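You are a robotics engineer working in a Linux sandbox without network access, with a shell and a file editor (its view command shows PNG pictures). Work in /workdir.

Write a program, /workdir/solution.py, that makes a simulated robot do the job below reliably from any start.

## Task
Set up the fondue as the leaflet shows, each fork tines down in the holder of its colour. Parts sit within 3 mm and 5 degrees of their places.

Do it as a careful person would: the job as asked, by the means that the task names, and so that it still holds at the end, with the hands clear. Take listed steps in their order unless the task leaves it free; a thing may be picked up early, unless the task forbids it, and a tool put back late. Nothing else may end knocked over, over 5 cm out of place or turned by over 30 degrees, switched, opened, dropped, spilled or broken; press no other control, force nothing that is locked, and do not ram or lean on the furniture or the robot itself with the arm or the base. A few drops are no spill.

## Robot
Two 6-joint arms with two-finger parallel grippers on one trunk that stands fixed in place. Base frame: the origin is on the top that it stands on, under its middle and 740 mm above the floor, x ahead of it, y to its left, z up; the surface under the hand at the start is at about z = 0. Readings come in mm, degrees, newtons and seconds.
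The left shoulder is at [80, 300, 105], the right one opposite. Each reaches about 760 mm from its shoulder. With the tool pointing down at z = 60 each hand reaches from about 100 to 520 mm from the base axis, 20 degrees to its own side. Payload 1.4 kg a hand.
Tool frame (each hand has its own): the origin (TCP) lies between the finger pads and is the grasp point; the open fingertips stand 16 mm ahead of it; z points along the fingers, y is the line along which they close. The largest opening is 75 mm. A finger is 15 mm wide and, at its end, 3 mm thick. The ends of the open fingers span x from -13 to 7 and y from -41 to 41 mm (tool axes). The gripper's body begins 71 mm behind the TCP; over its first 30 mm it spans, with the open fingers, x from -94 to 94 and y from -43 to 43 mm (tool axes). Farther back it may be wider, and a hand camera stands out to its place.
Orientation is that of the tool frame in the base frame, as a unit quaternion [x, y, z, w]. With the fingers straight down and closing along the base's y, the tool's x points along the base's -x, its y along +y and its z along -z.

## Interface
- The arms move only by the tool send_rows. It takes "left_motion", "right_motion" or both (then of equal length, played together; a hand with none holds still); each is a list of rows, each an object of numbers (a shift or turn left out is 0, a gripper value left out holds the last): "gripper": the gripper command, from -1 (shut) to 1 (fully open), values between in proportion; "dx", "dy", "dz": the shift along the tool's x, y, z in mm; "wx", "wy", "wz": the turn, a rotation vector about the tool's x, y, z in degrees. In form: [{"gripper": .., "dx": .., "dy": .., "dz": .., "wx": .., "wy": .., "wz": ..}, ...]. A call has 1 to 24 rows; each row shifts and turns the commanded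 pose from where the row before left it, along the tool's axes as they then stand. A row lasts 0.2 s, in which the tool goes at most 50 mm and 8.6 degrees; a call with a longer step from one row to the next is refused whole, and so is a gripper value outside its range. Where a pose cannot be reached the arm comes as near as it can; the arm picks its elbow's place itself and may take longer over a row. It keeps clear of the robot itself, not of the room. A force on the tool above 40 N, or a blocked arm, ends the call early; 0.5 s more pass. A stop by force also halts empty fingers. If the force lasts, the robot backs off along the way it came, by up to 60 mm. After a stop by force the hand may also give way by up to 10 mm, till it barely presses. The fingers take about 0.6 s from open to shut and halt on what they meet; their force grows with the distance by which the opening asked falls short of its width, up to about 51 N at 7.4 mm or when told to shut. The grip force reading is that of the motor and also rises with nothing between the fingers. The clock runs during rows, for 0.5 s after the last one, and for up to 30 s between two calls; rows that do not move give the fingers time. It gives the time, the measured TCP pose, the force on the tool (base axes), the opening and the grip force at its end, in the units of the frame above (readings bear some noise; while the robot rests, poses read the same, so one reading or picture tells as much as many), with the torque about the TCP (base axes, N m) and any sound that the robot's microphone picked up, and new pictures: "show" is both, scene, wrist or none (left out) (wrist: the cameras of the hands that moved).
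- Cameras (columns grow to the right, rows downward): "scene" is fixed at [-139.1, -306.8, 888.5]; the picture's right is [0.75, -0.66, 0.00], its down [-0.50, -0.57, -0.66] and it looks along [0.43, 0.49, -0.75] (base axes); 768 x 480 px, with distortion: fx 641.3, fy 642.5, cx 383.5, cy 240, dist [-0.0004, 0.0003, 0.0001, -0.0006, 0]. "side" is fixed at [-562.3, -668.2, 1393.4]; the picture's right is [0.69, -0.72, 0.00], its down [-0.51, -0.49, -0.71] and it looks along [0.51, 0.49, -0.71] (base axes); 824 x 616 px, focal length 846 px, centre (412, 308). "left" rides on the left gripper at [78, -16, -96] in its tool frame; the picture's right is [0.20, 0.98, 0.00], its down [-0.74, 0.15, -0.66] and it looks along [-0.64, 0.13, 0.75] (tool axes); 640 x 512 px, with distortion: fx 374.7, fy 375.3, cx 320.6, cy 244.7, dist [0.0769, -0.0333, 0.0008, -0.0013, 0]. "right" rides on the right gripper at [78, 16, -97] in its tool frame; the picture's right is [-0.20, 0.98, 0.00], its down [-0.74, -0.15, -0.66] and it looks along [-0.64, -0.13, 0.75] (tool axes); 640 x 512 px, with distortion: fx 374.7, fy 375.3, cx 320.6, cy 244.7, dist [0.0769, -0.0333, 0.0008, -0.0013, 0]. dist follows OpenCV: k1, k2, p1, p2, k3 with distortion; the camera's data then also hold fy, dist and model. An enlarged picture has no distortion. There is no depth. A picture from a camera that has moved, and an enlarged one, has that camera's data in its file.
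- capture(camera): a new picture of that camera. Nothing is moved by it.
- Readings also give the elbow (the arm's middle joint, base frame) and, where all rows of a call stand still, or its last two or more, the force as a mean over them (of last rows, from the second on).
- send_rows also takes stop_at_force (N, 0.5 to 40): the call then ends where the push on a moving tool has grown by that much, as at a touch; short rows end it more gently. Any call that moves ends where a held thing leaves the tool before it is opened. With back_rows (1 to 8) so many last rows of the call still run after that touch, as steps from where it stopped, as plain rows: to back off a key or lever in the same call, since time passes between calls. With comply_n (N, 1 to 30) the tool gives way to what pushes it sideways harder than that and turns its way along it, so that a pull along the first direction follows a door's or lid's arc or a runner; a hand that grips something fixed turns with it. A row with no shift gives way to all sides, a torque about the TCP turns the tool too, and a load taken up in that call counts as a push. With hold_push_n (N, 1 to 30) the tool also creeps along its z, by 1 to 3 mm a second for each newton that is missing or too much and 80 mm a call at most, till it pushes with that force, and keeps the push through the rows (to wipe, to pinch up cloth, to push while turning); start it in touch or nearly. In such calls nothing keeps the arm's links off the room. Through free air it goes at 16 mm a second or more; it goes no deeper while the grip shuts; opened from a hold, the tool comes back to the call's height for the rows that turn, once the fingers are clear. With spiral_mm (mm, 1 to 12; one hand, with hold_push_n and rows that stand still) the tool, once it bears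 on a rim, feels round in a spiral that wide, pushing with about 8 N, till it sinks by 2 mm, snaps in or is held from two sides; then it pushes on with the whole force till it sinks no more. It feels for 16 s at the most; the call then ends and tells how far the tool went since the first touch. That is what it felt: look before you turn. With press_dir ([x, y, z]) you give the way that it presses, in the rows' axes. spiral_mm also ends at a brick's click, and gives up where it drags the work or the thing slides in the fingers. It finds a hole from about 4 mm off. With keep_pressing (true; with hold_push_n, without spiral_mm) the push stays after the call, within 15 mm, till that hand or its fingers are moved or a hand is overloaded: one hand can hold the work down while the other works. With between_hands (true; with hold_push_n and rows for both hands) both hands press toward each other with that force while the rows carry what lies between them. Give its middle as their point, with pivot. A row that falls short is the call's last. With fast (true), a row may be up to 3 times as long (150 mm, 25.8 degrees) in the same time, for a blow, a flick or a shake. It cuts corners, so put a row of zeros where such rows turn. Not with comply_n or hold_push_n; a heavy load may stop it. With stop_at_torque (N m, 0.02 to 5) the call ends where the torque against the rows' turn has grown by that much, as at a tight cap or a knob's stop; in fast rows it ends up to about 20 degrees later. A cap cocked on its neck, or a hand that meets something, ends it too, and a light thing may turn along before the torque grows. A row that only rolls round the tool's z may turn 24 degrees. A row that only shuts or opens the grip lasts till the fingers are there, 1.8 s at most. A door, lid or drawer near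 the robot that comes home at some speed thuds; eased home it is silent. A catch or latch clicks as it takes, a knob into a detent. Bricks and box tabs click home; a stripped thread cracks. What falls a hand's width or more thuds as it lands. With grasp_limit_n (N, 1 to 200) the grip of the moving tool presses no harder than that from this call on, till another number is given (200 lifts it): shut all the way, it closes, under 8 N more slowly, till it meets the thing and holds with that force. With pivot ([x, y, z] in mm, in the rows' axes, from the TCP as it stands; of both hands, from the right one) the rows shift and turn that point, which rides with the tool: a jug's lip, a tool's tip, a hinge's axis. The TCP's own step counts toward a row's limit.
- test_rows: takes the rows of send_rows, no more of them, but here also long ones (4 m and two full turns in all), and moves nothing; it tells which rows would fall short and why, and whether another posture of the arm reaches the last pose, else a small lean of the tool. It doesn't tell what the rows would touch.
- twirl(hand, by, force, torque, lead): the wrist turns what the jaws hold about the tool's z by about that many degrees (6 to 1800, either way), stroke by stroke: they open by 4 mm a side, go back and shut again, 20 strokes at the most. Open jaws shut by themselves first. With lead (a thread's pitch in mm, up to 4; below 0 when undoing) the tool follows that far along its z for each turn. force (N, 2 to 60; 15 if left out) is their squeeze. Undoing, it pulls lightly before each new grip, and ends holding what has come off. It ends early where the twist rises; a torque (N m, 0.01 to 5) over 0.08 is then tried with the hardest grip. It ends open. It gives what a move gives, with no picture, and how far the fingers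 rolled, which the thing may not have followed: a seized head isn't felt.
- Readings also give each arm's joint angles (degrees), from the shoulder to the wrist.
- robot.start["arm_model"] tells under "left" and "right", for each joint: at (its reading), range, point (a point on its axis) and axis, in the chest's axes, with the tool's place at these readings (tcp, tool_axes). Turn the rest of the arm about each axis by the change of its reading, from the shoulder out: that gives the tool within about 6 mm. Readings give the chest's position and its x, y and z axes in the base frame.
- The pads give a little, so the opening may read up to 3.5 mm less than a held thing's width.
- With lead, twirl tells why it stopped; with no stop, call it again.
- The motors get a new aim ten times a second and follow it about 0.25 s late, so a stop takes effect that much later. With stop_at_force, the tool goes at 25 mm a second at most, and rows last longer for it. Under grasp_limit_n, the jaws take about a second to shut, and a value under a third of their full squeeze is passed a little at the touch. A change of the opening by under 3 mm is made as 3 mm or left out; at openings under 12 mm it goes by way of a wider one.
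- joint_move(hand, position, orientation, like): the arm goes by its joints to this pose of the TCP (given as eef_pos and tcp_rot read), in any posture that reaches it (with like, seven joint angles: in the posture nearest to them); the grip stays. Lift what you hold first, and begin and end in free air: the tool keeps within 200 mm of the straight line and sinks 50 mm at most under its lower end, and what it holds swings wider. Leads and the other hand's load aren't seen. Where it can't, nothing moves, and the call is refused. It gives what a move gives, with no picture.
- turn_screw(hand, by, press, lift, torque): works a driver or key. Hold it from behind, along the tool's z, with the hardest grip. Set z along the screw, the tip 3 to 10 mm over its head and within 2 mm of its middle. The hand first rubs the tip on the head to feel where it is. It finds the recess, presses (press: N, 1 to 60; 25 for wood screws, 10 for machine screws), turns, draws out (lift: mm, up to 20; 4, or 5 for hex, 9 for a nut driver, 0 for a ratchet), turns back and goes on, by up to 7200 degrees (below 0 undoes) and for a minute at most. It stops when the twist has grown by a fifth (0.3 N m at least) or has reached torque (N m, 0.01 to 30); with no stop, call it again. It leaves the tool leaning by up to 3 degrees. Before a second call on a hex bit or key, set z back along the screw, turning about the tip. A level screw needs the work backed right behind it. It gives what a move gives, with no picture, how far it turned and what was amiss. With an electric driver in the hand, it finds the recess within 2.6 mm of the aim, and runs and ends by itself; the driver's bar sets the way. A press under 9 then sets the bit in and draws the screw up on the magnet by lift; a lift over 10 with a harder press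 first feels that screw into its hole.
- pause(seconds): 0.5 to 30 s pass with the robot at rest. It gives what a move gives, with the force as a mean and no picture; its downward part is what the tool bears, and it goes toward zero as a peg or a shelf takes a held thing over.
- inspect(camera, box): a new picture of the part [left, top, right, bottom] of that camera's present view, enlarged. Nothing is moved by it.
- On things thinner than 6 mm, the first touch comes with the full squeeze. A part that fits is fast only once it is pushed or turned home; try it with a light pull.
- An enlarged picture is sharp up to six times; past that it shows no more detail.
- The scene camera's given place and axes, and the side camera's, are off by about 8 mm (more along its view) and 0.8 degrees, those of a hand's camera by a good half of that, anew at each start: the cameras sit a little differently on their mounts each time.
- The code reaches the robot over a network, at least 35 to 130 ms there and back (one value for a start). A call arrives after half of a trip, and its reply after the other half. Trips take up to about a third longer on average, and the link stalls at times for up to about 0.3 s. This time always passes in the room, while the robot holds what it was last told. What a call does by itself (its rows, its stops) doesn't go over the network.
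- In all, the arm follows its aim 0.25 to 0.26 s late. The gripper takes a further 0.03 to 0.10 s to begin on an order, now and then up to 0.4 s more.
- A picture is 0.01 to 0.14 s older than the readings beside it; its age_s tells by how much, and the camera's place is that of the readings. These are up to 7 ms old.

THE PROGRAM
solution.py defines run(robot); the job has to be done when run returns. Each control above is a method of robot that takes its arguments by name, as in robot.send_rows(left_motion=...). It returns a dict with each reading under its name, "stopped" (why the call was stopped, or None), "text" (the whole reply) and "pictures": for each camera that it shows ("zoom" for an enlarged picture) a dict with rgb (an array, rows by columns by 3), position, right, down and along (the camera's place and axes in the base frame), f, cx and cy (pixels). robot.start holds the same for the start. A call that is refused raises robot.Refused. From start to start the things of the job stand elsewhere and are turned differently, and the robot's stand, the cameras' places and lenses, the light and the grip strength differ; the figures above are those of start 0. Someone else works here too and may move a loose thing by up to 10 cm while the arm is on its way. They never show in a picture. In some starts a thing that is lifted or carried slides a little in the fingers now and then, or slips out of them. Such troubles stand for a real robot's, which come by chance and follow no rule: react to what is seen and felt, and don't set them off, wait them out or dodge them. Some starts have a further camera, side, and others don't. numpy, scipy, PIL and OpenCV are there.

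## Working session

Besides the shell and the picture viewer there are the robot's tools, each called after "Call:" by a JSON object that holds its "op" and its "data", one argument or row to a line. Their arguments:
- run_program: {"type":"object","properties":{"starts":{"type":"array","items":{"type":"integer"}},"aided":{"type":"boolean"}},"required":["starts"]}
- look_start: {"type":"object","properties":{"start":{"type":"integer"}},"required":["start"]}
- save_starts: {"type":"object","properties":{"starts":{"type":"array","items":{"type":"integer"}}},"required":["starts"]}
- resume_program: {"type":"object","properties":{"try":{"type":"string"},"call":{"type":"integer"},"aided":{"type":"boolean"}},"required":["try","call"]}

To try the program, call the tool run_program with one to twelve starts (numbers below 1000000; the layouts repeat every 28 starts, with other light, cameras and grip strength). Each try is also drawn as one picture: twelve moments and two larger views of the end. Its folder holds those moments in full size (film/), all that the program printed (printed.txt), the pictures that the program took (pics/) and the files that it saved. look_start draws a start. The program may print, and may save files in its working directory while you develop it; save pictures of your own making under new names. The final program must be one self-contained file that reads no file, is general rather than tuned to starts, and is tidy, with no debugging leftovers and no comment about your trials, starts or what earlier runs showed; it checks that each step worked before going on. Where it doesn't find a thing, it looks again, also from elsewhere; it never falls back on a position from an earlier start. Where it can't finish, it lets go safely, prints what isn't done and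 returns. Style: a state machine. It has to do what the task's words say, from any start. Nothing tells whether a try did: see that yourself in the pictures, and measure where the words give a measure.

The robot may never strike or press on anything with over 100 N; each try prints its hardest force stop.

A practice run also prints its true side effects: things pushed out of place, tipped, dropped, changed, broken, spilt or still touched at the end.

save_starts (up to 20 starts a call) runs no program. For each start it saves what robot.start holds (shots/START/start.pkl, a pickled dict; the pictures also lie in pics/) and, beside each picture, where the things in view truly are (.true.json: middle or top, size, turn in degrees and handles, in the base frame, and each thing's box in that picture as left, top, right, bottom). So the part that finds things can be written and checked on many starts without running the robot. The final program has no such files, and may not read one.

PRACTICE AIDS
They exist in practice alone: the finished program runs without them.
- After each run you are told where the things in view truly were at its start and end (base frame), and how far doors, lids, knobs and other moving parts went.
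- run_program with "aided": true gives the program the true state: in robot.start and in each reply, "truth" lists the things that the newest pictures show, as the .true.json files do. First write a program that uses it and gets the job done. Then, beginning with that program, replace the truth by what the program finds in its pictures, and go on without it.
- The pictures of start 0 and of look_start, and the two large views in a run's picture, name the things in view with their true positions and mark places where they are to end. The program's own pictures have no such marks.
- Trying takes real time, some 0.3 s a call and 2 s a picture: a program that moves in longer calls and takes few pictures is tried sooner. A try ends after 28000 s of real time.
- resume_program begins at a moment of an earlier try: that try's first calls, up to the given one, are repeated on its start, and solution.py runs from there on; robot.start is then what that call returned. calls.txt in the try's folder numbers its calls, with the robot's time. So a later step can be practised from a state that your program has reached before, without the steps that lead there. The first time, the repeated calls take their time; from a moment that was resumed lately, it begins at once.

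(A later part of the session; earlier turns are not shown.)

```bash
cd /workdir/dev/src; cat f_arm.py g_things.py
```

```text
# ---------------------------------------------------------------- the arms

UPPER_ARM, FOREARM, FOREARM_BEND, WRIST_LINK, HAND_LENGTH, HAND_OFFSET = 264.0, 245.0, 60.0, 74.0, 166.6, 44.0
LOWEST, HIGHEST = np.array([-140, -88, 29, -88, -88, -118]), np.array([140, 118, 175, 88, 88, 118])
JOINT_AXES = (2, 1, 1, 1, 0, 2)
LINK_WEIGHTS = ((0, (0, 0, 0)), (14, (0, 0, 132)), (10, (-55, 0, 122)), (4.7, (0, 0, 50)), (4, (0, 0, 40)), (8, (4, 0, 72)))
FULL_GAP = 75.0


def link_poses(q):
    """Poses of the six links and of the tool against the arm's foot."""
    q, T, poses = np.asarray(q), np.eye(4), []
    steps = (0, 0, 0), (20, 0, 0), (0, 0, UPPER_ARM), (-FOREARM_BEND, 0, FOREARM), (0, 0, WRIST_LINK), (0, 0, 0)
    for i, (step, axis) in enumerate(zip(steps, JOINT_AXES)):
        T = T @ at(*step) @ about(axis, q[..., i])
        poses.append(T)
    return [*poses, T @ at(HAND_OFFSET, 0, HAND_LENGTH)]


def joint_angles(T):
    """The joint angles for tool poses against the arm's foot; the elbow's is 0 where they are out of reach."""
    wrist = (T @ at(-HAND_OFFSET, 0, -HAND_LENGTH))[..., :3, 3]
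    swing = bearing(wrist)
    R = rz(-swing) @ T
    yaw = -np.arcsin(np.clip(R[..., 1, 2], -1, 1)) / RAD
    pitch = wrap(np.arctan2(R[..., 0, 2], R[..., 2, 2]) / RAD - 150) + 150
    roll = bearing((rx(-yaw) @ ry(-pitch) @ R)[..., 0])
    out = norm(wrist[..., :2]) - 20 - WRIST_LINK * np.sin(pitch * RAD)
    up = wrist[..., 2] - WRIST_LINK * np.cos(pitch * RAD)
    forearm = np.hypot(FOREARM, FOREARM_BEND)
    fold = (out ** 2 + up ** 2 - UPPER_ARM ** 2 - forearm ** 2) / (2 * UPPER_ARM * forearm)
    bend = np.arccos(np.clip(fold, -1, 1))
    shoulder = (np.arctan2(out, up) - np.arctan2(forearm * np.sin(bend), UPPER_ARM + forearm * np.cos(bend))) / RAD
    elbow = (bend + np.arctan2(FOREARM_BEND, FOREARM)) / RAD * (np.abs(fold) < 0.98)
    return np.stack([swing, shoulder, elbow, pitch - shoulder - elbow, yaw, roll], -1)


class Tool(Frame):
    """Where a hand truly is. Each joint differs from its reading by an offset, a bend under load, backlash and play."""

    OFFSET, BEND, LASH, PLAY, LOAD = (slice(i, min(i + 6, 25)) for i in range(0, 25, 6))
    PLAY_SIGMAS = np.array([0.06, 0.05, 0.05, 0.08, 0.08, 0.08])
    SIGMAS = np.r_[1.2, 1.2, 1.5, 2.2, 2.2, 2.2, 0, 0.04, 0.05, 0.25, 0.6, 0, [0.04] * 6, PLAY_SIGMAS, 0]

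    def __init__(self, foot, read):
        super().__init__(parent=foot)
        self.values = np.zeros(25)
        self.values[self.BEND], self.values[self.LASH] = (0, 0.03, 0.04, 0.4, 1.2, 0), (-0.11, -0.01, 0, -0.02, -0.07, -0.03)
        self.read, self.heading, self.load_place = read, np.zeros(6), np.zeros(3)
        self.correct(0)

    def torques(self, q):
        """Gravity's torques on the joints (N m): from the arm itself, and from each newton of a load."""
        poses = link_poses(q)
        origins, axes = (np.array([T[:3, k] for T, k in zip(poses, columns)]) for columns in ([3] * 6, JOINT_AXES))
        places = np.array([carry(T, place) for T, (_, place) in zip(poses, LINK_WEIGHTS)] + [carry(poses[6], self.load_place)])
        each = (np.cross(places[:, None] - origins, -UP) * axes).sum(2) / 1000
        return np.array([weight for weight, _ in LINK_WEIGHTS]) @ np.tril(each[:6]), each[6]

    def errors(self, q):
        own, load = self.torques(q)
        v = self.values
        return v[self.OFFSET] + v[self.BEND] * (own + v[self.LOAD] * load) + v[self.LASH] * self.heading + v[self.PLAY]

    def correct(self, step):
        self.values += step
        self.q = self.read + self.errors(self.read)
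        self.poses = link_poses(self.q)
        self.T = self.poses[6]

    def slopes(self):
        J = np.array([np.r_[np.cross(T[:3, k], self.T[:3, 3] - T[:3, 3]) * RAD, T[:3, k]] for T, k in zip(self.poses, JOINT_AXES)]).T
        own, load = self.torques(self.read)
        return np.c_[J, J * (own + self.values[self.LOAD] * load), J * self.heading, J, J @ (self.values[self.BEND] * load)]

    def follow(self, read, belief):
        moved, self.read = read - self.read, read
        self.heading = np.clip(self.heading + moved / 0.1, -1, 1)
        keep = np.exp(-np.sqrt(norm(moved) / 10))
        self.values[self.PLAY] *= keep
        belief.loosen(self.slots[self.PLAY], self.PLAY_SIGMAS * np.sqrt(1 - keep ** 2), keep)
        self.correct(0)

    def bear(self, weight, place, belief):
        self.values[self.LOAD], self.load_place = weight, place
        belief.loosen(self.slots[self.LOAD], [weight / 2], 0)
        self.correct(0)


class Stopped(Exception):
    """The robot ended a move early."""


class Arm:
    GIVE = np.array([0, 0.28, 0.28, 7, 7, 7])           # degrees by which the motors give way for each N m of a load
    STICK = np.array([0.5, 0.5, 0.7, 1.1, 1.1, 1.1])    # degrees by which friction may hold the joints off their command
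    MOST_TRIM = np.array([10, 10, 10, 3, 3, 3])

    def __init__(self, robot, belief, name, team):
        self.robot, self.belief, self.name, self.team = robot, belief, name, team
        self.side = 1 if name == "left" else -1
        self.drawn_foot = at(60, 300 * self.side, 104.8)
        self.foot = belief.add(Frame(self.drawn_foot), (2, 2, 4, 0.7, 0.9, 0.2))
        self.command = self.read_pose(robot.start)
        self.tool = belief.add(Tool(self.foot, joint_angles(inv(self.drawn_foot) @ self.command)), Tool.SIGMAS)
        self.lens = robot.start["pictures"][name]
        self.camera = belief.add(Frame(inv(self.command) @ camera_pose(self.lens), self.tool), (4, 3, 5.5, 0.35, 0.35, 0.35))
        self.body = PALM, camera_housing(self.side)
        self.body_skin = np.vstack([shape.skin(3, 0.2) for shape in self.body])
        self.held, self.grip, self.weight, self.trim, self.stirred = None, None, 0.0, np.zeros(6), False
        self.note(robot.start)

    def read_pose(self, reply):
        return pose(Rotation.from_quat(reply[self.name + "_tcp_rot"]).as_matrix(), reply[self.name + "_eef_pos"])

    def note(self, reply):
        self.tool.follow(joint_angles(inv(self.drawn_foot) @ self.read_pose(reply)), self.belief)
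        self.gap = reply[self.name + "_finger_gap"]

    def calm(self):
        """Lets the arms come to rest."""
        if any(arm.stirred for arm in self.team):
            reply = self.robot.pause(seconds=0.5)
            for arm in self.team:
                arm.note(reply)
                arm.stirred = False

    def picture(self, part=None):
        if part:
            return self.robot.inspect(camera=self.name, box=part)["pictures"]["zoom"]
        return self.robot.capture(camera=self.name)["pictures"][self.name]

    def distrust(self, share):
        """Opens the calibration to correction again, by a share of the first doubt about it."""
        self.belief.loosen(self.tool.slots[Tool.OFFSET], share * Tool.SIGMAS[Tool.OFFSET])

    def parts(self, q=None, gap=None):
        """The fingers, the hand's body and the links, as they stand now or at other joint angles."""
        poses = self.tool.poses if q is None else link_poses(q)
        return [Frame(poses[6], self.foot, fingers(round(gap or self.gap, 1)), 1.0),
                *[Frame(poses[6], self.foot, shape, 2.0) for shape in self.body],
                *[Frame(T, self.foot, shape) for T, shape in zip(poses, LINKS)]]

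    def angles(self, poses):
        return joint_angles(inv(self.foot.world) @ poses)

    def leeway(self, q):
        """Degrees to the nearest joint limit."""
        read = q - self.tool.errors(self.tool.read)
        return np.minimum(read - LOWEST, HIGHEST - read).min(-1)

    def bear(self, thing):
        """Reckons from now on with the weight of this thing in the hand, or with none."""
        self.weight = thing.weight if thing else 0.0
        self.tool.bear(self.weight, carry(thing.T, thing.shape.middle) if thing else np.zeros(3), self.belief)

    def sag(self, read):
        return self.GIVE * self.weight * self.tool.torques(read)[1]

    def commanded(self):
        return joint_angles(inv(self.drawn_foot) @ self.command)

    def rebase(self):
        """The robot may shift its command unasked; in free air it can't lie far from where the arm has come to rest."""
        lag = self.tool.read - self.sag(self.tool.read) - self.commanded()
        self.command = self.drawn_foot @ link_poses(self.commanded() + lag - lag.clip(-self.STICK, self.STICK))[6]

    def send(self, path, gap=None, **options):
        """Moves through these true joint angles, one row each."""
        reads = [q - self.tool.errors(q - self.tool.errors(q)) for q in path]
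        self.play(self.drawn_foot @ link_poses([read - self.sag(read) for read in reads])[6], gap, **options)

    def play(self, commands, gap=None, **options):
        for first in range(0, len(commands), 24):
            rows = []
            for command in commands[first:first + 24]:
                step, self.command = inv(self.command) @ command, command
                rows.append(dict(zip(("dx", "dy", "dz", "wx", "wy", "wz"), np.r_[step[:3, 3], turn_of(step[:3, :3])].tolist())))
                if gap is not None:
                    rows[-1]["gripper"] = float(np.clip(2 * gap / FULL_GAP - 1, -1, 1))
            reply, self.stirred = self.robot.send_rows(**{self.name + "_motion": rows}, **options), True
            for arm in self.team:
                arm.note(reply)
            if reply["stopped"]:
                self.command, self.trim = self.read_pose(reply), np.zeros(6)
                raise Stopped(reply["stopped"])

    def rest(self, rows, gap=None):
        self.play([self.command] * rows, gap)

    def aimed(self):
        """The true joint angles that the present command asks for."""
        read = self.commanded() + self.sag(self.commanded())
        return read + self.tool.errors(read)

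    def swing(self, stops, speed=1.0, gap=None, **options):
        """Moves the joints evenly to each of these true angles in turn, easing in and out."""
        path, start = [], self.aimed()
        for stop in stops:
            for count in itertools.count(1):
                shares = np.arange(count + 1) / count
                leg = start + np.outer(0.3 * shares + 0.35 * (1 - np.cos(np.pi * shares)), stop - start)
                T = link_poses(leg)[6]
                steps = inv(T[:-1]) @ T[1:]
                if norm(steps[:, :3, 3]).max() < 44 * speed and norm(turn_of(steps[:, :3, :3])).max() < 8 * speed:
                    break
            path, start = [*path, *leg[1:]], stop
        self.trim = np.zeros(6)
        self.send(path, gap, **options)
        self.rebase()

    def slide(self, goal, pace=6.0, **options):
        """Moves the tool straight to a true pose, by so many mm in each row."""
        start = self.foot.world @ link_poses(self.aimed())[6]
        way = change(start, changed(goal, self.trim))
        count = int(max(norm(way[:3]) / pace, norm(way[3:]) / min(pace / 2, 6))) + 1
        self.send(self.angles(np.array([changed(start, way * (i + 1) / count) for i in range(count)])), **options)

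    def draw_off(self, shift):
        """Moves the tool straight into free air."""
        self.slide(at(*shift) @ self.tool.world)
        self.rebase()

    def approach(self, goal, point, gains=0.7, **options):
        """Slides to a true pose, trims the next command by what a point that rides with the tool falls short, and gives that."""
        self.slide(goal, **options)
        error = change(self.tool.world @ at(*point), goal @ at(*point))
        step = lever(-goal[:3, :3] @ point) @ (error * gains * (1, 1, 1, 0.7, 0.7, 0.7))
        self.trim = np.clip(self.trim + step, -self.MOST_TRIM, self.MOST_TRIM)
        return error

    def bring(self, goal, gains=0.7, **options):
        """Approaches the pose in which the held thing is at a goal."""
        return self.approach(goal @ inv(self.held.T), self.held.T[:3, 3], gains, **options)

    def settle(self, goal, point, within, tries=4, **options):
        """Approaches a pose till the point is within so many mm of its place."""
        for _ in range(tries):
            trim, error = self.trim, self.approach(goal, point, **options)
            if norm(error[:3]) < within and norm(error[3:]) < 0.5 + within:
                self.trim = trim
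                break
# ---------------------------------------------------------------- the things, their seats and the ways to hold them

# A grip is the tool's pose in the thing's frame. The fingers come and go along out, and overlap the thing by depth.
Grip = collections.namedtuple("Grip", "pose out depth width opening cost kind")
ROUND = 15          # the steps in which turns about a thing's own axis are tried
TURNS = np.arange(0, 360, ROUND)


def pinch(floor, tilt, contact=0):
    """The tool over a pinch along y: its fingertips reach down to floor and are centred so far above that."""
    return at(-contact * np.tan((21 - tilt) * RAD), 0, floor + 6 * abs(np.sin(tilt * RAD))) @ ry(180 - tilt) @ at(-1, 0, -16)


def upright_grips(shape, width, opening, floor, contact=0, offset=0, lean=0):
    """Grips from above, across the thing's middle or else on its wall, which lies offset from that and may lean."""
    return [Grip(rz(yaw) @ at(0, side * offset, floor) @ rx(-side * lean) @ pinch(0, tilt, contact), UP,
                 shape.high[2] - floor, width, opening, 0.06 * abs(tilt - 12) * (2 if offset else 1), "top")
            for tilt in range(-10, 51, 10) for side in ((1, -1) if offset else (1,)) for yaw in TURNS]


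def fork_grips():
    """Grips across the foot of a lying fork's handle (whose y points up), and along the handle from its end."""
    across = [Grip(up(104) @ rz(spin) @ rx(-90) @ rz(flip) @ pinch(-4.5, tilt), np.array([0, 1, 0]), 11, 12, 28,
                   0.04 * (abs(tilt) + abs(spin)), "offer" if flip * (tilt - 10) < 0 else "across")
              for flip in (90, -90) for tilt in (-15, 0, 15, 30) for spin in (-20, -10, 0, 10, 20)]
    along = [Grip(rz(yaw) @ pinch(122, tilt), UP, 35, 12, 34, 0.3 * (tilt - 12), "take") for tilt in (12, 16, 20, 26) for yaw in TURNS]
    return across + along


class Thing(Frame):
    """A part of the set. It looks the same again after a turn by period about its own axis."""

    at_rest = on_table = resting = np.eye(4)            # its poses where it is found, on the bare table and in its seat
    sure = 0.6                                          # mm; the doubt that is borne about it against its support
    FOUND = np.array([30, 30, 0.3, 0.2, 0.2, 20])       # the doubt about a pose that comes from a search
    FALLEN = np.array([30, 30, 12, 8, 8, 20])

    def __init__(self, name, shape, period, weight=0.0, grips=(), support=None, offset=None, depth=0.0):
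        """Its seat lies at offset on its support, and it sinks into that by depth."""
        super().__init__(shape=shape)
        self.name, self.period, self.weight, self.grips = name, period, weight, grips
        self.support, self.offset, self.depth = support, offset, depth
        self.known, self.missing, self.fallen, self.placed = False, True, False, False
        self.origin = None          # where it was last picked up
        self.table_turns = np.arange(0, period, 4) if period > ROUND else np.zeros(1)

    @property
    def place(self):
        """Where it belongs on the slate."""
        return self.support.place + self.offset if self.support else np.zeros(3)

    def correct(self, step):
        if self.period == ROUND:
            axis = self.T[:3, 2]
            step = np.r_[step[:3], step[3:] - axis * (axis @ step[3:])]
        super().correct(step)


class Fork(Thing):
    at_rest = up(17) @ rx(87) @ up(-120)
    on_table = up(6) @ rx(88) @ up(-120)
    resting = at(0, 2, 0) @ rx(-1.5)        # it leans least if its tines stand at the side to which it leans
    sure = 1.1
    FOUND = np.array([30, 30, 4, 1.5, 1.5, 20])

    def __init__(self, colour, slate):
        super().__init__(colour + " fork", fork_shape(colour), ROUND, 0.2, fork_grips(), slate, None, HOLDER_TOP - HOLDER_FLOOR)
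        self.table_turns = np.arange(0, 360, 4)

    def correct(self, step):
        super().correct(step)
        if self.parent is None:
            self.face(UP)

    def face(self, direction):
        """Turns the frame about the fork's axis till its y is nearest to a direction in the parent's axes."""
        self.T = self.T @ rz(bearing(direction @ self.T[:3, :3]) - 90)


def fondue_set():
    """The slate, the stack in the leaflet's order, and the forks."""
    slate = Thing("slate", SLATE, 360)
    burner = Thing("burner", BURNER, ROUND, 1.5, upright_grips(BURNER, 56, 75, 9), slate, (SEAT, 0, SLATE_TOP), 6)
    ring = Thing("flame ring", FLAME_RING, 45, 0.5, upright_grips(FLAME_RING, 56, 75, 2.5), burner, (0, 0, 23.3), 8)
    stand = Thing("stand", STAND, 120, 2.8, upright_grips(STAND, 26, 46, 52, 10, 49), slate, (SEAT, 0, SLATE_TOP), 12)
    pot = Thing("pot", POT, 180, 4, upright_grips(POT, 5, 26, 36, 19, 49.3, 6.4), stand, (0, 0, 64), 7)
    guard = Thing("splash guard", GUARD, ROUND, 1.3, upright_grips(GUARD, 68, 75, 17), pot, (0, 0, 49.1), 7)
    lid = Thing("lid", LID, ROUND, 0.7, upright_grips(LID, 22, 44, 14), guard, (0, 0, 18.6), 6)
    return slate, [burner, ring, stand, pot, guard, lid], [Fork(colour, slate) for colour in COLOURS]
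```

```bash
cd /workdir/dev/src; cat h_room.py i_watch.py
```

```text
# ---------------------------------------------------------------- the room: clearance, routes and places to look from

class Setback(Exception):
    """A step did not work out."""


def framed(cameras, spots, distance):
    """Which spots lie within distance and well inside the pictures of these hand cameras, clear of shut fingers."""
    local = carry(inv(cameras), spots)
    across, down = (local[..., i] / local[..., 2].clip(1) for i in (0, 1))
    return (np.abs(across) < 0.72) & (down > -0.54) & (down < np.minimum(1.2 * np.abs(across) - 0.22, 0.25)) & (norm(local) < distance)


def shortest_way(lengths, risks, toll, patience):
    """A way from stop 0 to stop 1 with a small sum of lengths and tolls. The more tolls were asked, the more risks are shunned."""
    costs = np.full(lengths.shape, np.nan)
    while True:
        asked = np.isfinite(costs).sum() / 4 + np.isinf(costs).sum() / 2
        hopes = np.where(np.isnan(costs), lengths * (1 + asked * risks) if asked < patience else np.inf, costs)
        totals, before = dijkstra(hopes, indices=1, return_predecessors=True)
        if totals[0] == np.inf:
            return None
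        way = [0]
        while way[-1] != 1:
            way.append(before[way[-1]])
        untried = [leg for leg in chain(way) if np.isnan(costs[leg])]
        if not untried:
            return way
        i, j = max(untried, key=lambda leg: hopes[leg])
        costs[i, j] = costs[j, i] = lengths[i, j] + toll(i, j)


class Room:
    LOW_CLUTTER, HIGH_CLUTTER = 170, 290      # how high things that are not part of the set may stand, near and far
    SWEEP = np.array([9, 9, 8, 5, 4, 3])      # mm that the hand moves for each degree of each joint, at most
    SCATTER = np.array([12, 10, 15, 15, 15, 25])

    def __init__(self, robot):
        self.belief, self.arms = Belief(), []
        self.arms += [Arm(robot, self.belief, name, self.arms) for name in ("left", "right")]
        self.slate, self.stack, self.forks = fondue_set()
        self.things = [self.belief.add(thing, np.ones(6)) for thing in (self.slate, *self.stack, *self.forks)]
        self.mast = Frame(shape=MAST)
        self.bare_votes, self.under = np.zeros(len(TABLE)), np.zeros(len(TABLE), bool)
        self.openness = np.full(TABLE_SIZE, -60.0)
        self.finger_skin = fingers(0).skin(3, 0.2)
        self.link_skins = [shape.skin(40) for shape in LINKS]
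        self.random = np.random.default_rng(0)

    @property
    def bare(self):
        return self.bare_votes > 0

    def other(self, arm):
        return self.arms[arm is self.arms[0]]

    def standing(self, without=()):
        return [thing for thing in self.things if thing.known and thing not in without]

    def obstacles(self, arm):
        return [*self.standing([arm.held]), self.mast, *self.other(arm).parts()]

    def claim(self, things):
        """Maps the ground that is bare or under these things; something unknown may stand on the rest, if that is wide."""
        for thing in things:
            self.under |= KDTree(carry(thing.world, thing.shape.surface)[:, :2]).query(TABLE[:, :2])[0] < 14
        unknown = np.pad(~(self.bare | self.under).reshape(TABLE_SIZE), 3, constant_values=True)
        unknown = ndimage.binary_opening(unknown, np.ones((3, 3)))[3:-3, 3:-3]
        if not unknown.all():
            signed = ndimage.distance_transform_edt(~unknown) - ndimage.distance_transform_edt(unknown)
            self.openness = TABLE_STEP * (signed - np.sign(signed) / 2)

    def room_from_clutter(self, arm, points):
        """Distance of each point from where something unknown may stand."""
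        reach = norm(points[..., :2] - arm.foot.world[:2, 3])
        height = np.clip(self.LOW_CLUTTER + 1.4 * (reach - 330), self.LOW_CLUTTER, self.HIGH_CLUTTER)
        cells = np.moveaxis((points - TABLE[0])[..., :2] / TABLE_STEP, -1, 0)
        return np.maximum(points[..., 2] - height, ndimage.map_coordinates(self.openness, cells, order=1, cval=-60))

    @staticmethod
    def nearest(points, obstacles):
        """Distance of each point from the nearest of the obstacles."""
        room, flat = np.full(points.shape[:-1], 45.0), points.reshape(-1, 3)
        low, high = flat.min(0), flat.max(0)
        for obstacle in obstacles:
            T = obstacle.world
            middle = carry(T, obstacle.shape.middle)
            if norm(middle - middle.clip(low, high)) < obstacle.shape.radius + 45:
                room = np.minimum(room, obstacle.shape.distance(carry(inv(T), flat)).reshape(room.shape))
        return room

    def clearance(self, arm, q, gap, obstacles, load=None, floor=0):
        """The room round each point of an arm, its hand and its load at these joint angles: from what is known, and from clutter."""
        poses = [arm.foot.world @ T for T in link_poses(q)]
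        points = np.vstack([self.finger_skin + np.outer(np.sign(self.finger_skin[:, 1] + 1e-9), (0, gap / 2, 0)), arm.body_skin])
        pads = 0.07 * (norm(points[:, [0, 2]]) - 25).clip(0)
        if load:
            points, pads = np.vstack([points, carry(load.T, load.shape.surface)]), np.r_[pads, np.zeros(len(load.shape.surface))]
        points = carry(poses[6], points)
        own = np.minimum(*(LINKS[i].distance(carry(inv(poses[i]), points)) for i in (0, 1)))
        upper_arm, *links = (carry(poses[i], self.link_skins[i]) for i in (1, 2, 3, 4))
        room = np.minimum(np.minimum(points[..., 2] - floor, own), self.nearest(points, obstacles)) - pads
        room = np.c_[room, self.nearest(np.concatenate([upper_arm, *links], 1), obstacles) - 10]
        return room, self.room_from_clutter(arm, np.concatenate([points, *links], 1))

    def room_to_move(self, arm, q):
        return [room.min(1) for room in self.clearance(arm, q, arm.gap, self.obstacles(arm), arm.held, 15)]

    @staticmethod
    def raised(arm, q, level):
        """Joint angles that bring the tool up to a level, unturned if the arm can do that."""
        T = link_poses(q)[6]
        rise = max(level - T[2, 3], 0)
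        straight = joint_angles(up(rise) @ T)
        return straight if arm.leeway(straight) > 2 else q - (0, rise / norm(T[:2, 3]) / RAD, 0, 0, 0, 0)

    def route(self, arm, goal):
        """Joint angles to pass through on the shortest clear way to the goal, found in a map of likely stops."""
        ends = np.array([arm.aimed(), goal])
        hands, spare = link_poses(ends)[6][:, :3, 3], np.array(self.room_to_move(arm, ends))

        def tolls(q):
            """What it costs to pass at these angles: near its ends a way may be about as tight as they are."""
            away = norm(link_poses(q)[6][:, None, :3, 3] - hands)
            wanted = np.minimum((spare[:, None] - 1.5 + 0.12 * away).min(2), 22)
            lack, exposure = (wanted - self.room_to_move(arm, q)).clip(0)
            return np.where(lack > 0.4 * wanted[0].clip(0), np.inf, 6 * lack + exposure + 0.1 * exposure ** 2)

        def toll(a, b):
            path, total = np.linspace(a, b, int(np.abs(b - a) @ self.SWEEP / 16) + 4)[1:-1], 0
            for part in (path[1::2], path[::2]):
                total += tolls(part).sum() if total < np.inf else 0
            return total

        if arm.leeway(goal) < 0:
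            raise Setback(f"the {arm.name} arm can't reach that far")
        if toll(*ends) < 3:
            return [goal]
        highs = np.array([[self.raised(arm, q, max(hand[2] + rise, hands[:, 2].max() + rise - 60)) for q, hand in zip(ends, hands)]
                          for rise in (20, 45, 80, 130, 200)])
        stops = np.vstack([ends, *highs, highs.mean(1)])
        for count in (120, 300):
            shares, spreads = self.random.uniform(-0.3, 1.3, (count, 1)).clip(0, 1), self.random.uniform(0.1, 2, (count, 1))
            drawn = ends[0] + shares * (ends[1] - ends[0]) + spreads * self.random.normal((0, -15, 0, 0, 0, 0), self.SCATTER, (count, 6))
            stops = np.vstack([stops, drawn[arm.leeway(drawn) > 2]])
            stops = stops[np.r_[True, True, tolls(stops[2:]) < 3]]
            low = np.exp(-link_poses((stops[:, None] + stops) / 2)[6][..., 2, 3] / 70)
            way = shortest_way(norm((stops[:, None] - stops) * self.SWEEP) / 16 + 4, 0.1 * low, lambda i, j: toll(stops[i], stops[j]), count)
            if way:
                return list(stops[way[1:]])
        raise Setback(f"no clear way for the {arm.name} arm")

    def go(self, arm, goal):
        arm.swing(self.route(arm, goal), 0.5 if arm.held else 0.9)

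    def park(self, arm):
        goal = np.array([10 * arm.side, -25, 85, 75, 0, 0])
        if np.abs(arm.aimed() - goal).max() > 5:
            self.go(arm, goal)

    def outlooks(self, arm, aims, distances, slant):
        """Joint angles and poses at random from which a hand's camera looks at these aims, leaning by up to slant."""
        count, random = len(aims), self.random
        cameras = (pose(p=aims) @ rz(random.uniform(0, 360, count)) @ ry(180 - random.uniform(0, slant, count))
                   @ up(-random.uniform(*distances, count)) @ rz(random.uniform(0, 360, count)) @ rx(-random.uniform(8, 24, count)))
        q = arm.angles(cameras @ inv(arm.camera.T))
        reachable = arm.leeway(q) > 4
        return q[reachable], cameras[reachable]

    @staticmethod
    def effort(arm, q):
        return 0.001 * np.abs(q - arm.tool.q) @ (1, 1, 1, 0.5, 0.5, 0.3)

    def roomy(self, arm, q):
        return np.minimum(*self.room_to_move(arm, q)) > 22

    def vantage(self, arm, spots, weights, liking):
        """Joint angles from which the hand's camera sees most of these spots on the table, and how much that is worth."""
        q, cameras = self.outlooks(arm, spots[self.random.choice(len(spots), 6000, p=weights / weights.sum())], (300, 475), 45)
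        eyes = cameras[:, :3, 3]
        worths = framed(cameras, spots, 600) * unit(eyes[:, None] - spots)[..., 2].clip(0) * weights
        factor = liking(eyes) * (1 - self.effort(arm, q))
        order, best, screens = np.argsort(-worths.sum(1) * factor), (None, 0.0), self.obstacles(arm)
        for batch in np.array_split(order, len(order) // 50 + 1):
            if not len(batch) or worths[batch[0]].sum() * factor[batch[0]] <= 1.1 * best[1]:
                break
            for i in batch[self.roomy(arm, q[batch])]:
                worth = worths[i] @ in_sight(spots, eyes[i], screens) * factor[i]
                best = (q[i], worth) if worth > best[1] else best
        return best
# ---------------------------------------------------------------- keeping the belief up to date with the hands' cameras

class Watch(Room):
    EXPECTED, SOUGHT = 0.62, 0.75               # the share of its edges that a thing has to show, where it is expected and elsewhere
    ABSENT = 0.5                                # the share below which it is not there
    NUDGE = np.array([2.5, 2.5, 1, 1, 1, 2])    # how far a thing may have been pushed and still be followed

    def __init__(self, robot):
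        super().__init__(robot)
        self.holder_votes = np.zeros((len(HOLDERS), len(COLOURS)))

    def surroundings(self, thing):
        """Points on a thing, and where they would be with it in its seat if that is near."""
        foot, points = thing.world[:3, 3], carry(thing.world, thing.shape.surface)
        way = carry(thing.support.world, thing.offset) - foot if thing.offset else np.zeros(3)
        return np.vstack([points, points + way]) if norm(way) < 100 else points

    def view(self, arm, blockers, focus=None):
        """A new picture from a hand's camera, enlarged round a thing if one is given."""
        arm.calm()
        blockers = [part for each in blockers for part in each.parts()]
        part = View(arm.lens, arm.camera, blockers).narrow(self.surroundings(focus)) if focus else None
        return View(arm.picture(part), arm.camera, blockers)

    def sight_fingers(self, arm):
        """Finds how the hand's camera sits against its fingers."""
        for gap in (FULL_GAP, 40, 10):
            arm.rest(3, gap)
            view = self.view(arm, [])
            tips = Frame(parent=arm.tool, shape=fingers(arm.gap))
            fit = Fit(view, tips, [], self.belief.doubt(tips, view), starts=60)
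            if fit.share < self.SOUGHT:
                return False
            self.belief.learn(fit)
        return True

    def look(self, arm, focus=None):
        """Takes in a new picture from a hand's camera; tells of each thing that it should show whether it does."""
        view = self.view(arm, self.arms, focus)
        table = self.table_colour(view)
        things = sorted(self.standing(), key=lambda thing: -len(Trace(view, thing, self.standing()).points))
        present = [thing for thing in things if not thing.missing]
        seen = {thing: self.follow(view, table, thing) for thing in things}
        if lost := [thing for thing in present if thing.missing]:
            arm.distrust(min(0.15 * len(lost) ** 2, 1))
            seen |= {thing: self.follow(view, table, thing) for thing in lost}
        if not focus:
            seen |= {thing: True for thing in self.things if thing.missing and self.find(view, table, thing)}
            if seen.get(self.slate):
                self.read_holders(view, table)
                for thing in self.standing([self.slate]):
                    thing.missing |= thing.parent is None and self.inside_slate(thing)
            self.note_bare_table(view)
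        return collections.defaultdict(lambda: None, seen)

    def follow(self, view, table, thing):
        """Fits a thing where it is expected, or notes that it is missing there; gives None if the view leaves that open."""
        others, prior = self.standing([thing]), self.belief.doubt(thing, view)
        fit = Fit(view, thing, others, prior)
        loose, vague = thing.parent is None, np.trace(prior[:3, :3]) > 8 ** 2
        if fit.count >= 50 and fit.share < self.SOUGHT and not vague:
            nudged = Fit(view, thing, others, prior + np.diag(self.NUDGE ** 2))
            if nudged.share > max(self.SOUGHT, fit.share + 0.15):
                fit = nudged
                self.belief.loosen(thing.slots, self.NUDGE)
        if vague:
            seen = fit.count >= 35 and fit.share > self.SOUGHT and (not loose or looks_right(view, table, fit))
        else:
            seen = fit.count >= 20 and fit.share > self.EXPECTED
        if seen:
            self.belief.learn(fit)
            thing.missing = False
            return True
        absent = fit.share < self.ABSENT or vague and loose
        if absent and loose and not thing.missing and fit.count >= 30 and view.shows(thing, others) > 0.7:
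            thing.missing = True
        return False if absent and fit.count >= 40 else None

    def inside_slate(self, thing):
        return not self.slate.missing and self.nearest(carry(thing.world, thing.shape.surface), [self.slate]).min() < -3

    def find(self, view, table, thing):
        """Searches a whole view for a thing."""
        others = [other for other in self.standing([thing]) if other.parent is not thing and not other.missing]
        fits = []
        for doubt in (thing.FOUND, thing.FALLEN)[:1 + thing.fallen]:
            def fitted(T):
                probe = Frame(T, shape=thing.shape)
                return Fit(view, probe, others, self.belief.doubt(probe, view) + np.diag(np.square(doubt)), (4, 4, 6, 4, 4, 6))

            for T in likely_poses(view, table, thing, others):
                fits.append(fitted(T))
                if fits[-1].share > 0.5 and ROUND < thing.period < 180:
                    fits += [fitted(T @ rz(spin)) for spin in range(ROUND, thing.period, ROUND)]
            fits = [fit for fit in fits if fit.share > self.SOUGHT and (fit.count > 150 or view.shows(fit.placed, others) > 0.8)
                    and looks_right(view, table, fit) and not self.inside_slate(fit.placed)]
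            if fits:
                fit = max(fits, key=lambda each: each.gain)
                thing.T, thing.known, thing.missing, fit.thing = fit.thing.T, True, False, thing
                self.belief.loosen(thing.slots, doubt, 0)
                self.belief.learn(fit)
                return True
        return False

    def read_holders(self, view, table):
        for votes, (x, y) in zip(self.holder_votes, HOLDERS):
            values = view.colours(carry(self.slate.world, circle(8, HOLDER_TOP + 0.5) + (x, y, 0)), self.standing())
            votes += [has_colour(values, table, colour).sum() for colour in COLOURS]
        order = max(itertools.permutations(range(len(HOLDERS))), key=lambda each: self.holder_votes[each, range(len(COLOURS))].sum())
        if (self.holder_votes[order, range(len(COLOURS))] > 0.6 * self.holder_votes.sum(1)[list(order)] + 4).sum() >= len(COLOURS) - 1:
            for fork, holder in zip(self.forks, order):
                fork.offset = (*HOLDERS[holder], HOLDER_FLOOR)

    def table_colour(self, view, sure=False):
        """The table's colour in a view: where it is known to be bare, else beside the things, else (unless sure) anywhere."""
        beside = ndimage.binary_dilation(self.under.reshape(TABLE_SIZE), iterations=2).ravel() & ~self.under
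        for spots in (self.bare, beside) if sure else (self.bare, beside, TABLE[:, 0] < 560):
            values = view.colours(TABLE[spots], self.standing())
            if len(values) >= 20:
                return np.median(values[values.sum(1) >= np.percentile(values.sum(1), 20)], 0)
        return None if sure else np.median(view.levels[3], (0, 1))

    def note_bare_table(self, view):
        self.claim([thing for thing in self.standing() if thing.parent is None])
        table = self.table_colour(view, True)
        shown = np.all([view.sees(TABLE + step, self.standing()) for step in circle(16, 0, 4)], 0)
        shown &= unit(view.world[:3, 3] - TABLE)[:, 2] > 0.6
        if shown.any() and table is not None:
            values = view.sample(view.project(TABLE[shown, None] + np.column_stack(grid(*[np.arange(-10, 11, 2.5)] * 2, [0])))[0], 1)
            bare = ~shown
            bare[shown] = (np.ptp(values.mean(2), axis=1) < 0.08 * table.mean()) & has_colour(values, table, "table").all(1)
            bare = ndimage.binary_opening(bare.reshape(TABLE_SIZE), np.ones((3, 3))).ravel()
            self.bare_votes = np.clip(self.bare_votes + shown * np.where(bare, 1, -0.6), -3, 3)
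            self.claim([])

    def look_from(self, arm, q, focus=None):
        self.go(arm, q)
        if not arm.held and arm.gap > 15:
            arm.rest(3, 10)
        return self.look(arm, focus)

    def explore(self, wanted, most):
        """Looks at the table from one place after another, as long as wanted(spots) gives weights for spots on it."""
        spots = TABLE[(TABLE % (2 * TABLE_STEP) == 0).all(1)]
        fresh, eyes_tried = np.exp(-(norm((spots - (400, 180, 0)) / (290, 480, 1)) ** 4)), []

        def liking(eyes):
            return np.prod([1 - 0.7 * np.exp(-(norm(eyes - eye) / 120) ** 2) for eye in eyes_tried], 0)

        while len(eyes_tried) < most and (weights := fresh * wanted(spots)).any():
            (q, _), arm = max(((self.vantage(arm, spots, weights, liking), arm) for arm in self.arms), key=lambda each: each[0][1])
            if q is None:
                break
            self.park(self.other(arm))
            self.look_from(arm, q)
            eyes_tried.append(arm.camera.world[:3, 3])
            fresh[framed(arm.camera.world, spots, 600)] *= 0.2

    def look_for(self, things):
        """Looks for those of these things that are missing, first near where they were; tells whether all are found."""
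        def wanted(spots):
            return sum(0.1 + 10 * np.exp(-(norm(spots - carry(thing.world, thing.shape.middle)) / 130) ** 2) if thing.known else 1
                       for thing in things if thing.missing)

        self.explore(wanted, 14)
        return not any(thing.missing for thing in things)

    def look_for_room(self):
        """Looks at the unmapped ground that both arms reach."""
        def wanted(spots):
            return (KDTree(TABLE[self.bare | self.under]).query(spots)[0] > 0) * np.exp(-(norm(spots - (330, 0, 0)) / 250) ** 2)

        self.explore(wanted, 3)

    @staticmethod
    def spread(thing, doubt):
        """By how many mm a thing's foot or top may be off, mainly sideways, given the doubt about its pose."""
        ends = [np.diag([1, 1, 0.6]) @ lever(UP * height)[:3] for height in (0, thing.shape.high[2])]
        return np.sqrt(max(np.linalg.eigvalsh(end @ doubt @ end.T).max() for end in ends))

    def vagueness(self, thing):
        return self.spread(thing, self.belief.doubt(thing, thing.support))

    def vagueness_after(self, arm, camera, thing, blockers):
        """The vagueness that an enlarged picture from this pose of a hand's camera would leave."""
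        view = View(arm.lens, Frame(camera), blockers + [Frame(camera @ inv(arm.camera.T), shape=fingers(10))])
        view.narrow(self.surroundings(thing))
        own, base = np.zeros((6, 6)), np.diag([0.3, 0.3, 0.3, 10, 10, 10])
        for each in {thing, thing.support, self.slate}:
            trace, shift = Trace(view, each, self.standing()), lever(each.world[:3, 3] - thing.world[:3, 3])
            (own if each is thing else base)[:] += (len(trace.points) > 30) * shift.T @ trace.promise() @ shift
        firmness = np.linalg.inv(self.belief.doubt(thing, thing.support) + 1e-6 * np.eye(6))
        return self.spread(thing, np.linalg.inv(firmness + own - own @ np.linalg.solve(own + base, own)))

    def best_outlook(self, arm, thing, eyes_tried):
        """The cost and the joint angles of the most telling look at a thing against its support."""
        q, cameras = self.outlooks(arm, np.tile(self.surroundings(thing).mean(0), (5000, 1)), (200, 600), 78)
        eyes, blockers, options = cameras[:, :3, 3], self.other(arm).parts(), [(np.inf, None)]
        costs = self.effort(arm, q) + norm(eyes - thing.world[:3, 3]) / 2000 + sum(np.exp(-(norm(eyes - eye) / 100) ** 2) for eye in eyes_tried)
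        for batch in np.array_split(np.arange(len(q)), len(q) // 40 + 1) if len(q) else ():
            options += [(max(self.vagueness_after(arm, cameras[i], thing, blockers), 0.6 * thing.sure) * (1 + costs[i]), q[i])
                        for i in batch[self.roomy(arm, q[batch])]]
            if len(options) > 60:
                break
        return min(options, key=lambda option: option[0])

    def study(self, thing, arms, sure):
        """Looks at a thing from the most telling places till its pose is that sure; gives the arm that saw it last, if any."""
        witness, eyes_tried = None, []
        while arms and len(eyes_tried) < 3 and self.vagueness(thing) > sure:
            (_, q), arm = min(((self.best_outlook(arm, thing, eyes_tried), arm) for arm in arms), key=lambda each: each[0][0])
            if q is None:
                break
            seen = self.look_from(arm, q, thing)[thing]
            if seen is False:
                self.belief.loosen(thing.slots, self.NUDGE)
            witness = arm if seen else None
            eyes_tried.append(arm.camera.world[:3, 3])
        return witness
```

```bash
cd /workdir/dev/src; cat j_plan.py; sed -n 1,130p k_job.py
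```

```text
# ---------------------------------------------------------------- choosing arms, grips, and places to pass things on

HOVER = 22          # how far clear of a thing the fingers stop for a first look, and a part over its seat
DETOUR = 12         # what a hand-over costs against other ways


def withdrawn(grip, distance):
    """The tool's pose in the thing's frame, so far back from a grip."""
    return at(*grip.out * distance) @ grip.pose


def ends(grips):
    """The tool's poses in the thing's frame at these grips, and where the way to them begins."""
    return np.array([[withdrawn(grip, share * (grip.depth + HOVER)) for grip in grips] for share in (0, 1)])


class Planner(Watch):
    def seat(self, thing):
        """A thing's pose on its support."""
        return pose(self.slate.world[:3, :3], carry(thing.support.world, thing.offset))

    def target(self, thing):
        """Where to put a thing: as near to its place on the slate as to that on its support."""
        return (self.seat(thing) + self.slate.world @ at(*thing.place)) / 2

    @staticmethod
    def strain(arm, poses):
        """How near an arm comes to its limits in going through the poses along the first axis."""
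        leeway = arm.leeway(arm.angles(poses)).min(0)
        return np.where(leeway > (0.5 if arm.held else 3.5), 40 / leeway.clip(1), np.inf)

    def awkwardness(self, arm, poses, gap, obstacles):
        """The strain of these poses and how little room they leave; plans keep a margin that the grip, once taken, may use up."""
        costs = self.strain(arm, poses).ravel()
        for stage in poses.reshape(len(poses), -1, 4, 4):
            left = np.flatnonzero(np.isfinite(costs))
            for batch in np.array_split(left, len(left) // 300 + 1) if len(left) else ():
                room, from_clutter = self.clearance(arm, arm.angles(stage[batch]), gap, obstacles, floor=-1.5)
                least = room.min(1).clip(-5)
                costs[batch] += np.where(least > (-2 if arm.held else 0.3), 5 * np.exp(-least / 1.5), np.inf)
                costs[batch] += 0.25 * np.exp(-room.clip(0) / 6).sum(1) + 0.02 * (20 - from_clutter).clip(0, 60).sum(1)
        return costs.reshape(poses.shape[1:-2])

    def fixed(self, without):
        return [*self.standing([without]), self.mast]

    def pick_costs(self, arm, thing, T, grips):
        obstacles = [*self.fixed(thing), Frame(T, shape=thing.shape)]
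        return self.awkwardness(arm, T @ ends(grips), max(grip.opening for grip in grips), obstacles) + [grip.cost for grip in grips]

    def put_costs(self, arm, thing, goals, grips, depth):
        """The cost of bringing a thing down to each goal (rows) with each grip (columns), and of leaving it there."""
        held, left = goals[:, None] @ ends(grips)[:, None]
        gap = min(grips[0].width + 12, FULL_GAP)
        return self.awkwardness(arm, np.array([held, left, up(depth + HOVER) @ held]), gap, self.fixed(thing))

    def seat_costs(self, arm, thing, grips):
        return self.put_costs(arm, thing, self.seat(thing) @ rz(np.arange(0, 360, thing.period)), grips, thing.depth)

    def best_taking(self, arm, thing):
        """The cost and the grip with which an arm would best take a fork from the other, to seat it."""
        grips = [grip for grip in thing.grips if grip.kind == "take"][::len(TURNS)]
        if not grips:
            return np.inf, None
        costs = self.seat_costs(arm, thing, grips).min(0) + [grip.cost for grip in grips]
        return DETOUR + costs.min(), grips[costs.argmin()]

    def finish_costs(self, arm, thing):
        """For each of a thing's grips, the cost of seating it once this arm holds it so."""
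        passed_on = np.where([grip.kind == "offer" for grip in thing.grips], self.best_taking(self.other(arm), thing)[0], np.inf)
        return np.minimum(self.seat_costs(arm, thing, thing.grips).min(0), passed_on)

    def best_pick(self, thing, due, whim):
        """The arm and the grip (give or take a whim) to pick a thing up with: to seat it if it is due, else to set it down."""
        picks = np.array([self.pick_costs(arm, thing, thing.world, thing.grips) for arm in self.arms])
        if not np.isfinite(picks).any():
            thing.missing = thing.parent is None
            raise Setback(f"no hand can get at the {thing.name}")
        finishes = np.array([self.finish_costs(arm, thing) if due and np.isfinite(costs).any() else costs + np.inf
                             for arm, costs in zip(self.arms, picks)])
        for attempt in range(5):
            costs = picks + finishes.clip(None, 1000) + self.random.uniform(0, whim + 4 * attempt, picks.shape)
            i, k = np.unravel_index(costs.argmin(), costs.shape)
            if finishes[i, k] < np.inf or self.best_spot(self.arms[i], thing, thing.grips[k]) is not None:
                return self.arms[i], thing.grips[k]
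            if attempt == 1:
                self.look_for_room()
        raise Setback(f"no free spot for the {thing.name}")

    @staticmethod
    def present_grip(arm):
        return arm.grip._replace(pose=inv(arm.held.T))

    def best_seating(self, arm):
        """The turn with which an arm best seats what it holds, or None if it can't."""
        costs = self.seat_costs(arm, arm.held, [self.present_grip(arm)])[:, 0]
        return rz(costs.argmin() * arm.held.period) if np.isfinite(costs).any() else None

    def free_spots(self, thing):
        """Poses in which a thing would lie on bare table, and how much room each leaves round it."""
        bare = self.bare | (self.nearest(TABLE + (0, 0, 5), [Frame(thing.origin, shape=thing.shape)]) < 1)
        bare &= self.nearest(TABLE + (0, 0, 5), self.fixed(thing)) > 10
        poses = (pose(p=TABLE[bare])[:, None] @ rz(TURNS) @ thing.on_table).reshape(-1, 4, 4)
        outlines = carry(poses, thing.shape.surface[::5]) * (1, 1, 0)
        return poses, KDTree(TABLE[~bare]).query(outlines)[0].min(1)

    def best_spot(self, arm, thing, grip, passing_on=True):
        """Where an arm should set down a thing that it holds so, for one of the arms to seat it from there; or None."""
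        poses, room = self.free_spots(thing)
        costs = self.strain(arm, poses @ ends([grip])) + np.where(room > 22, 250 / room.clip(22, 70), np.inf)
        chosen = self.random.permutation(np.flatnonzero(np.isfinite(costs)))[:300]
        poses, costs, takers = poses[chosen], costs[chosen], []
        for taker in self.arms if passing_on else ():
            finishes = self.finish_costs(taker, thing)
            if np.isfinite(finishes).any():
                takers.append((taker, [each for each, cost in zip(thing.grips, finishes) if cost < np.inf], finishes[finishes < np.inf]))
        hopes = costs + np.min([(self.strain(taker, poses[:, None] @ ends(grips)[:, None]) + finishes).min(1)
                                for taker, grips, finishes in takers] or [0 * costs], 0)
        options = []
        for i in np.argsort(hopes)[:np.isfinite(hopes).sum()]:
            cost = costs[i] + self.put_costs(arm, thing, poses[i:i + 1], [grip], 0)[0, 0]
            if np.isfinite(cost) and takers:
                cost += min((self.pick_costs(taker, thing, poses[i], grips) + finishes).min() for taker, grips, finishes in takers)
            options += [(cost, i)] * bool(np.isfinite(cost))
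            if len(options) == 10:
                break
        return poses[min(options)[1]] if options else None

    def best_meeting(self, giver, grip):
        """Joint angles at which one arm offers its fork, and the turn about it with which the other takes this grip."""
        taker, fork, count = self.other(giver), giver.held, 4000
        places = self.random.uniform((200, -120, 140), (460, 160, 340), (count, 3))
        forks = pose(Rotation.from_quat(self.random.normal(size=(count, 4))).as_matrix(), places) @ up(-grip.pose[2, 3])
        gives = forks @ ends([self.present_grip(giver)])
        costs = self.strain(giver, gives) + 0.01 * places[:, 2]
        forks, gives, costs = forks[costs < np.inf], gives[:, costs < np.inf], costs[costs < np.inf]
        takes = forks[:, None] @ rz(TURNS) @ ends([grip])[:, None]
        hopes, options = costs[:, None] + self.strain(taker, takes), []
        for i in np.argsort(hopes.min(1))[:np.isfinite(hopes.min(1)).sum()]:
            q = giver.angles(gives[0, i])
            if min(room.min() for room in self.clearance(giver, q[None], giver.gap, self.fixed(fork), fork)) > 30:
                totals = costs[i] + self.awkwardness(taker, takes[:, i], grip.opening, [*self.fixed(fork), *giver.parts(q)])
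                k = totals.argmin()
                if totals[k] < np.inf:
                    leaving = self.awkwardness(giver, gives[:, i:i + 1], giver.grip.opening, taker.parts(taker.angles(takes[0, i, k]), 12))
                    options += [(totals[k] + leaving[0], i, k)] * bool(leaving[0] < np.inf)
            if len(options) == 25:
                break
        if not options:
            raise Setback(f"the hands can't meet with the {fork.name}")
        _, i, k = min(options)
        return giver.angles(gives[0, i]), grip._replace(pose=rz(TURNS[k]) @ grip.pose)
# ---------------------------------------------------------------- taking hold of things and putting them down

class Hands(Planner):
    TOUCH = 24                                          # N; more than the joints' friction shows
    CLOSING = np.array([1.5, 1.5, 1.5, 2, 2, 2])        # how far a thing moves as fingers shut or open on it
    SLIDING = np.array([1.2, 0.1, 1.2, 0.3, 2, 0.7])    # how far it may creep in them, in the tool's axes

    def doubt_grip(self, arm, sigmas):
        reach = lever(arm.held.T[:3, 3] - (0, 0, 10))
        self.belief.loosen(arm.held.slots, reach @ np.diag(sigmas ** 2.0) @ reach.T)

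    @staticmethod
    def gripping(arm):
        return max(arm.grip.width - 7, 0.8) < arm.gap < arm.grip.width + 4

    def lose(self, arm):
        """Notes that what an arm held has fallen."""
        thing, arm.held = arm.held, None
        self.belief.hand_over(thing, None)
        arm.bear(None)
        thing.T = at(*carry(thing.world, thing.shape.middle)[:2], 0) @ thing.at_rest
        thing.missing = thing.fallen = True

    def check_held(self, arm, sliding=1.0, witness=None):
        """Looks how a thing sits in the hand."""
        thing = arm.held
        for sigmas in (sliding * self.SLIDING, 4 * self.CLOSING):
            if not self.gripping(arm):
                raise Setback(f"the {thing.name} has slipped from the hand")
            self.doubt_grip(arm, sigmas)
            seen = {witness and self.look(witness, thing)[thing], self.look(arm)[thing]}
            if False not in seen:
                return
        if True not in seen:
            raise Setback(f"the {thing.name} is not in the hand as it should be")

    def grasp(self, arm, thing, grip):
        """Brings the open fingers round a thing and shuts them; gives False if it turns out to lie elsewhere."""
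        def aim(distance):
            return thing.world @ withdrawn(grip, distance)

        arm.rest(3, grip.opening)
        planned, seen = aim(0), []
        self.go(arm, arm.angles(aim(grip.depth + HOVER)))
        for distance, within in ((grip.depth + 5, 1.5), (3, 1.2), (0, 0.9)):
            seen.append(self.look(arm)[thing])
            if distance and (False in seen or True not in seen):
                thing.missing = thing.parent is None
                raise Setback(f"the {thing.name} is not where it was")
            if apart(planned, aim(0), 30) > 15:
                return False
            arm.settle(aim(distance), np.array([0, 0, 12]), within, stop_at_force=self.TOUCH)
        arm.rest(4, 0)
        arm.grip = grip
        if not self.gripping(arm):
            arm.rest(3, grip.opening)
            self.belief.loosen(thing.slots, 3 * self.CLOSING)
            raise Setback(f"the fingers missed the {thing.name}")
        arm.held = thing
        self.belief.hand_over(thing, arm.tool)
        self.doubt_grip(arm, self.CLOSING)
        return True

    def withdraw(self, arm, thing, grip, gap):
        """Opens the fingers to a gap and draws them off a thing."""
        arm.rest(4, gap)
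        arm.held = None
        arm.rebase()
        arm.draw_off(thing.world[:3, :3] @ grip.out * (grip.depth + HOVER))

    def line_up(self, arm, goal, depth, sure):
        """Glides a held thing down to just over its seat, which keeps the joints' friction steady; gives the arm that watches."""
        thing, watchers = arm.held, [self.other(arm)] * (sure < np.inf)
        witness = self.study(thing, watchers, sure)
        for within in (1.3, 1.6, 1.9, 2.2, 2.6):
            for height in (15, 11, 7):
                arm.bring(up(depth + height) @ goal())
            self.check_held(arm, 0.25, witness)
            witness = self.study(thing, watchers, 1.6 * sure) or witness
            error = arm.bring(up(depth + 3) @ goal())
            if norm(error[:2]) < within + 2 * (not watchers) and norm(error[3:]) < within:
                break
            arm.slide(up(depth + HOVER) @ goal() @ inv(thing.T))
        else:
            raise Setback(f"the {thing.name} can't be lined up")
        return witness

    def lower(self, arm, goal, depth, resting):
        """Lowers a held thing into its seat in short steps, as long as it follows; near the end it takes its resting pose."""
        thing, height, step = arm.held, depth + 3, 5
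        while height > 0:
            height, step = max(height - step, 0), 9 if 18 < height < depth - 10 else 5
            error = arm.bring(up(height) @ goal() @ (resting if height < 20 else np.eye(4)), 0.4, stop_at_force=self.TOUCH)
            if error[2] < -7 or norm(error[:2]) > 6:
                raise Setback(f"the {thing.name} does not go down")
        arm.settle(goal() @ resting @ inv(thing.T), thing.T[:3, 3], 0.9, 3, stop_at_force=self.TOUCH)

    def release(self, arm, goal, parent):
        """Gives a thing's weight over to what it stands on and opens the fingers."""
        thing = arm.held
        grip, resting = self.present_grip(arm), up(min(goal[2, 3] - thing.world[2, 3], 0) - 1) @ arm.tool.world
        self.belief.hand_over(thing, parent)
        self.belief.loosen(thing.slots, self.CLOSING)
        arm.bear(None)
        arm.slide(resting, pace=4)
        self.withdraw(arm, thing, grip, min(grip.width + 12, FULL_GAP))

    def put(self, arm, goal, depth=0, parent=None):
        """Brings what an arm holds into the pose that goal() gives, and leaves it there; gives the arm that watched."""
        thing, planned = arm.held, goal()
        self.go(arm, arm.angles(up(depth + HOVER) @ planned @ inv(thing.T)))
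        self.check_held(arm)
        if parent and parent.missing or apart(planned, goal(), 30) > 15:
            raise Setback("the slate is not where it was")
        witness = self.line_up(arm, goal, depth, thing.sure if parent else np.inf)
        resting = thing.resting if parent else np.eye(4)
        self.lower(arm, goal, depth, resting)
        self.check_held(arm, 0.5, witness)
        miss = change(thing.world @ up(depth), goal() @ resting @ up(depth))
        if miss[2] < -3.5 or parent and norm(miss[:2]) > 4:
            raise Setback(f"the {thing.name} is not in its seat")
        self.release(arm, goal(), parent)
        return witness

    def put_away(self, arm, passing_on):
        """Sets what an arm holds down on a free spot, or else where it came from; tells whether there was such a spot."""
        thing = arm.held
        if thing in self.forks:
            thing.face(-UP)
        spot = self.best_spot(arm, thing, self.present_grip(arm), passing_on)
```

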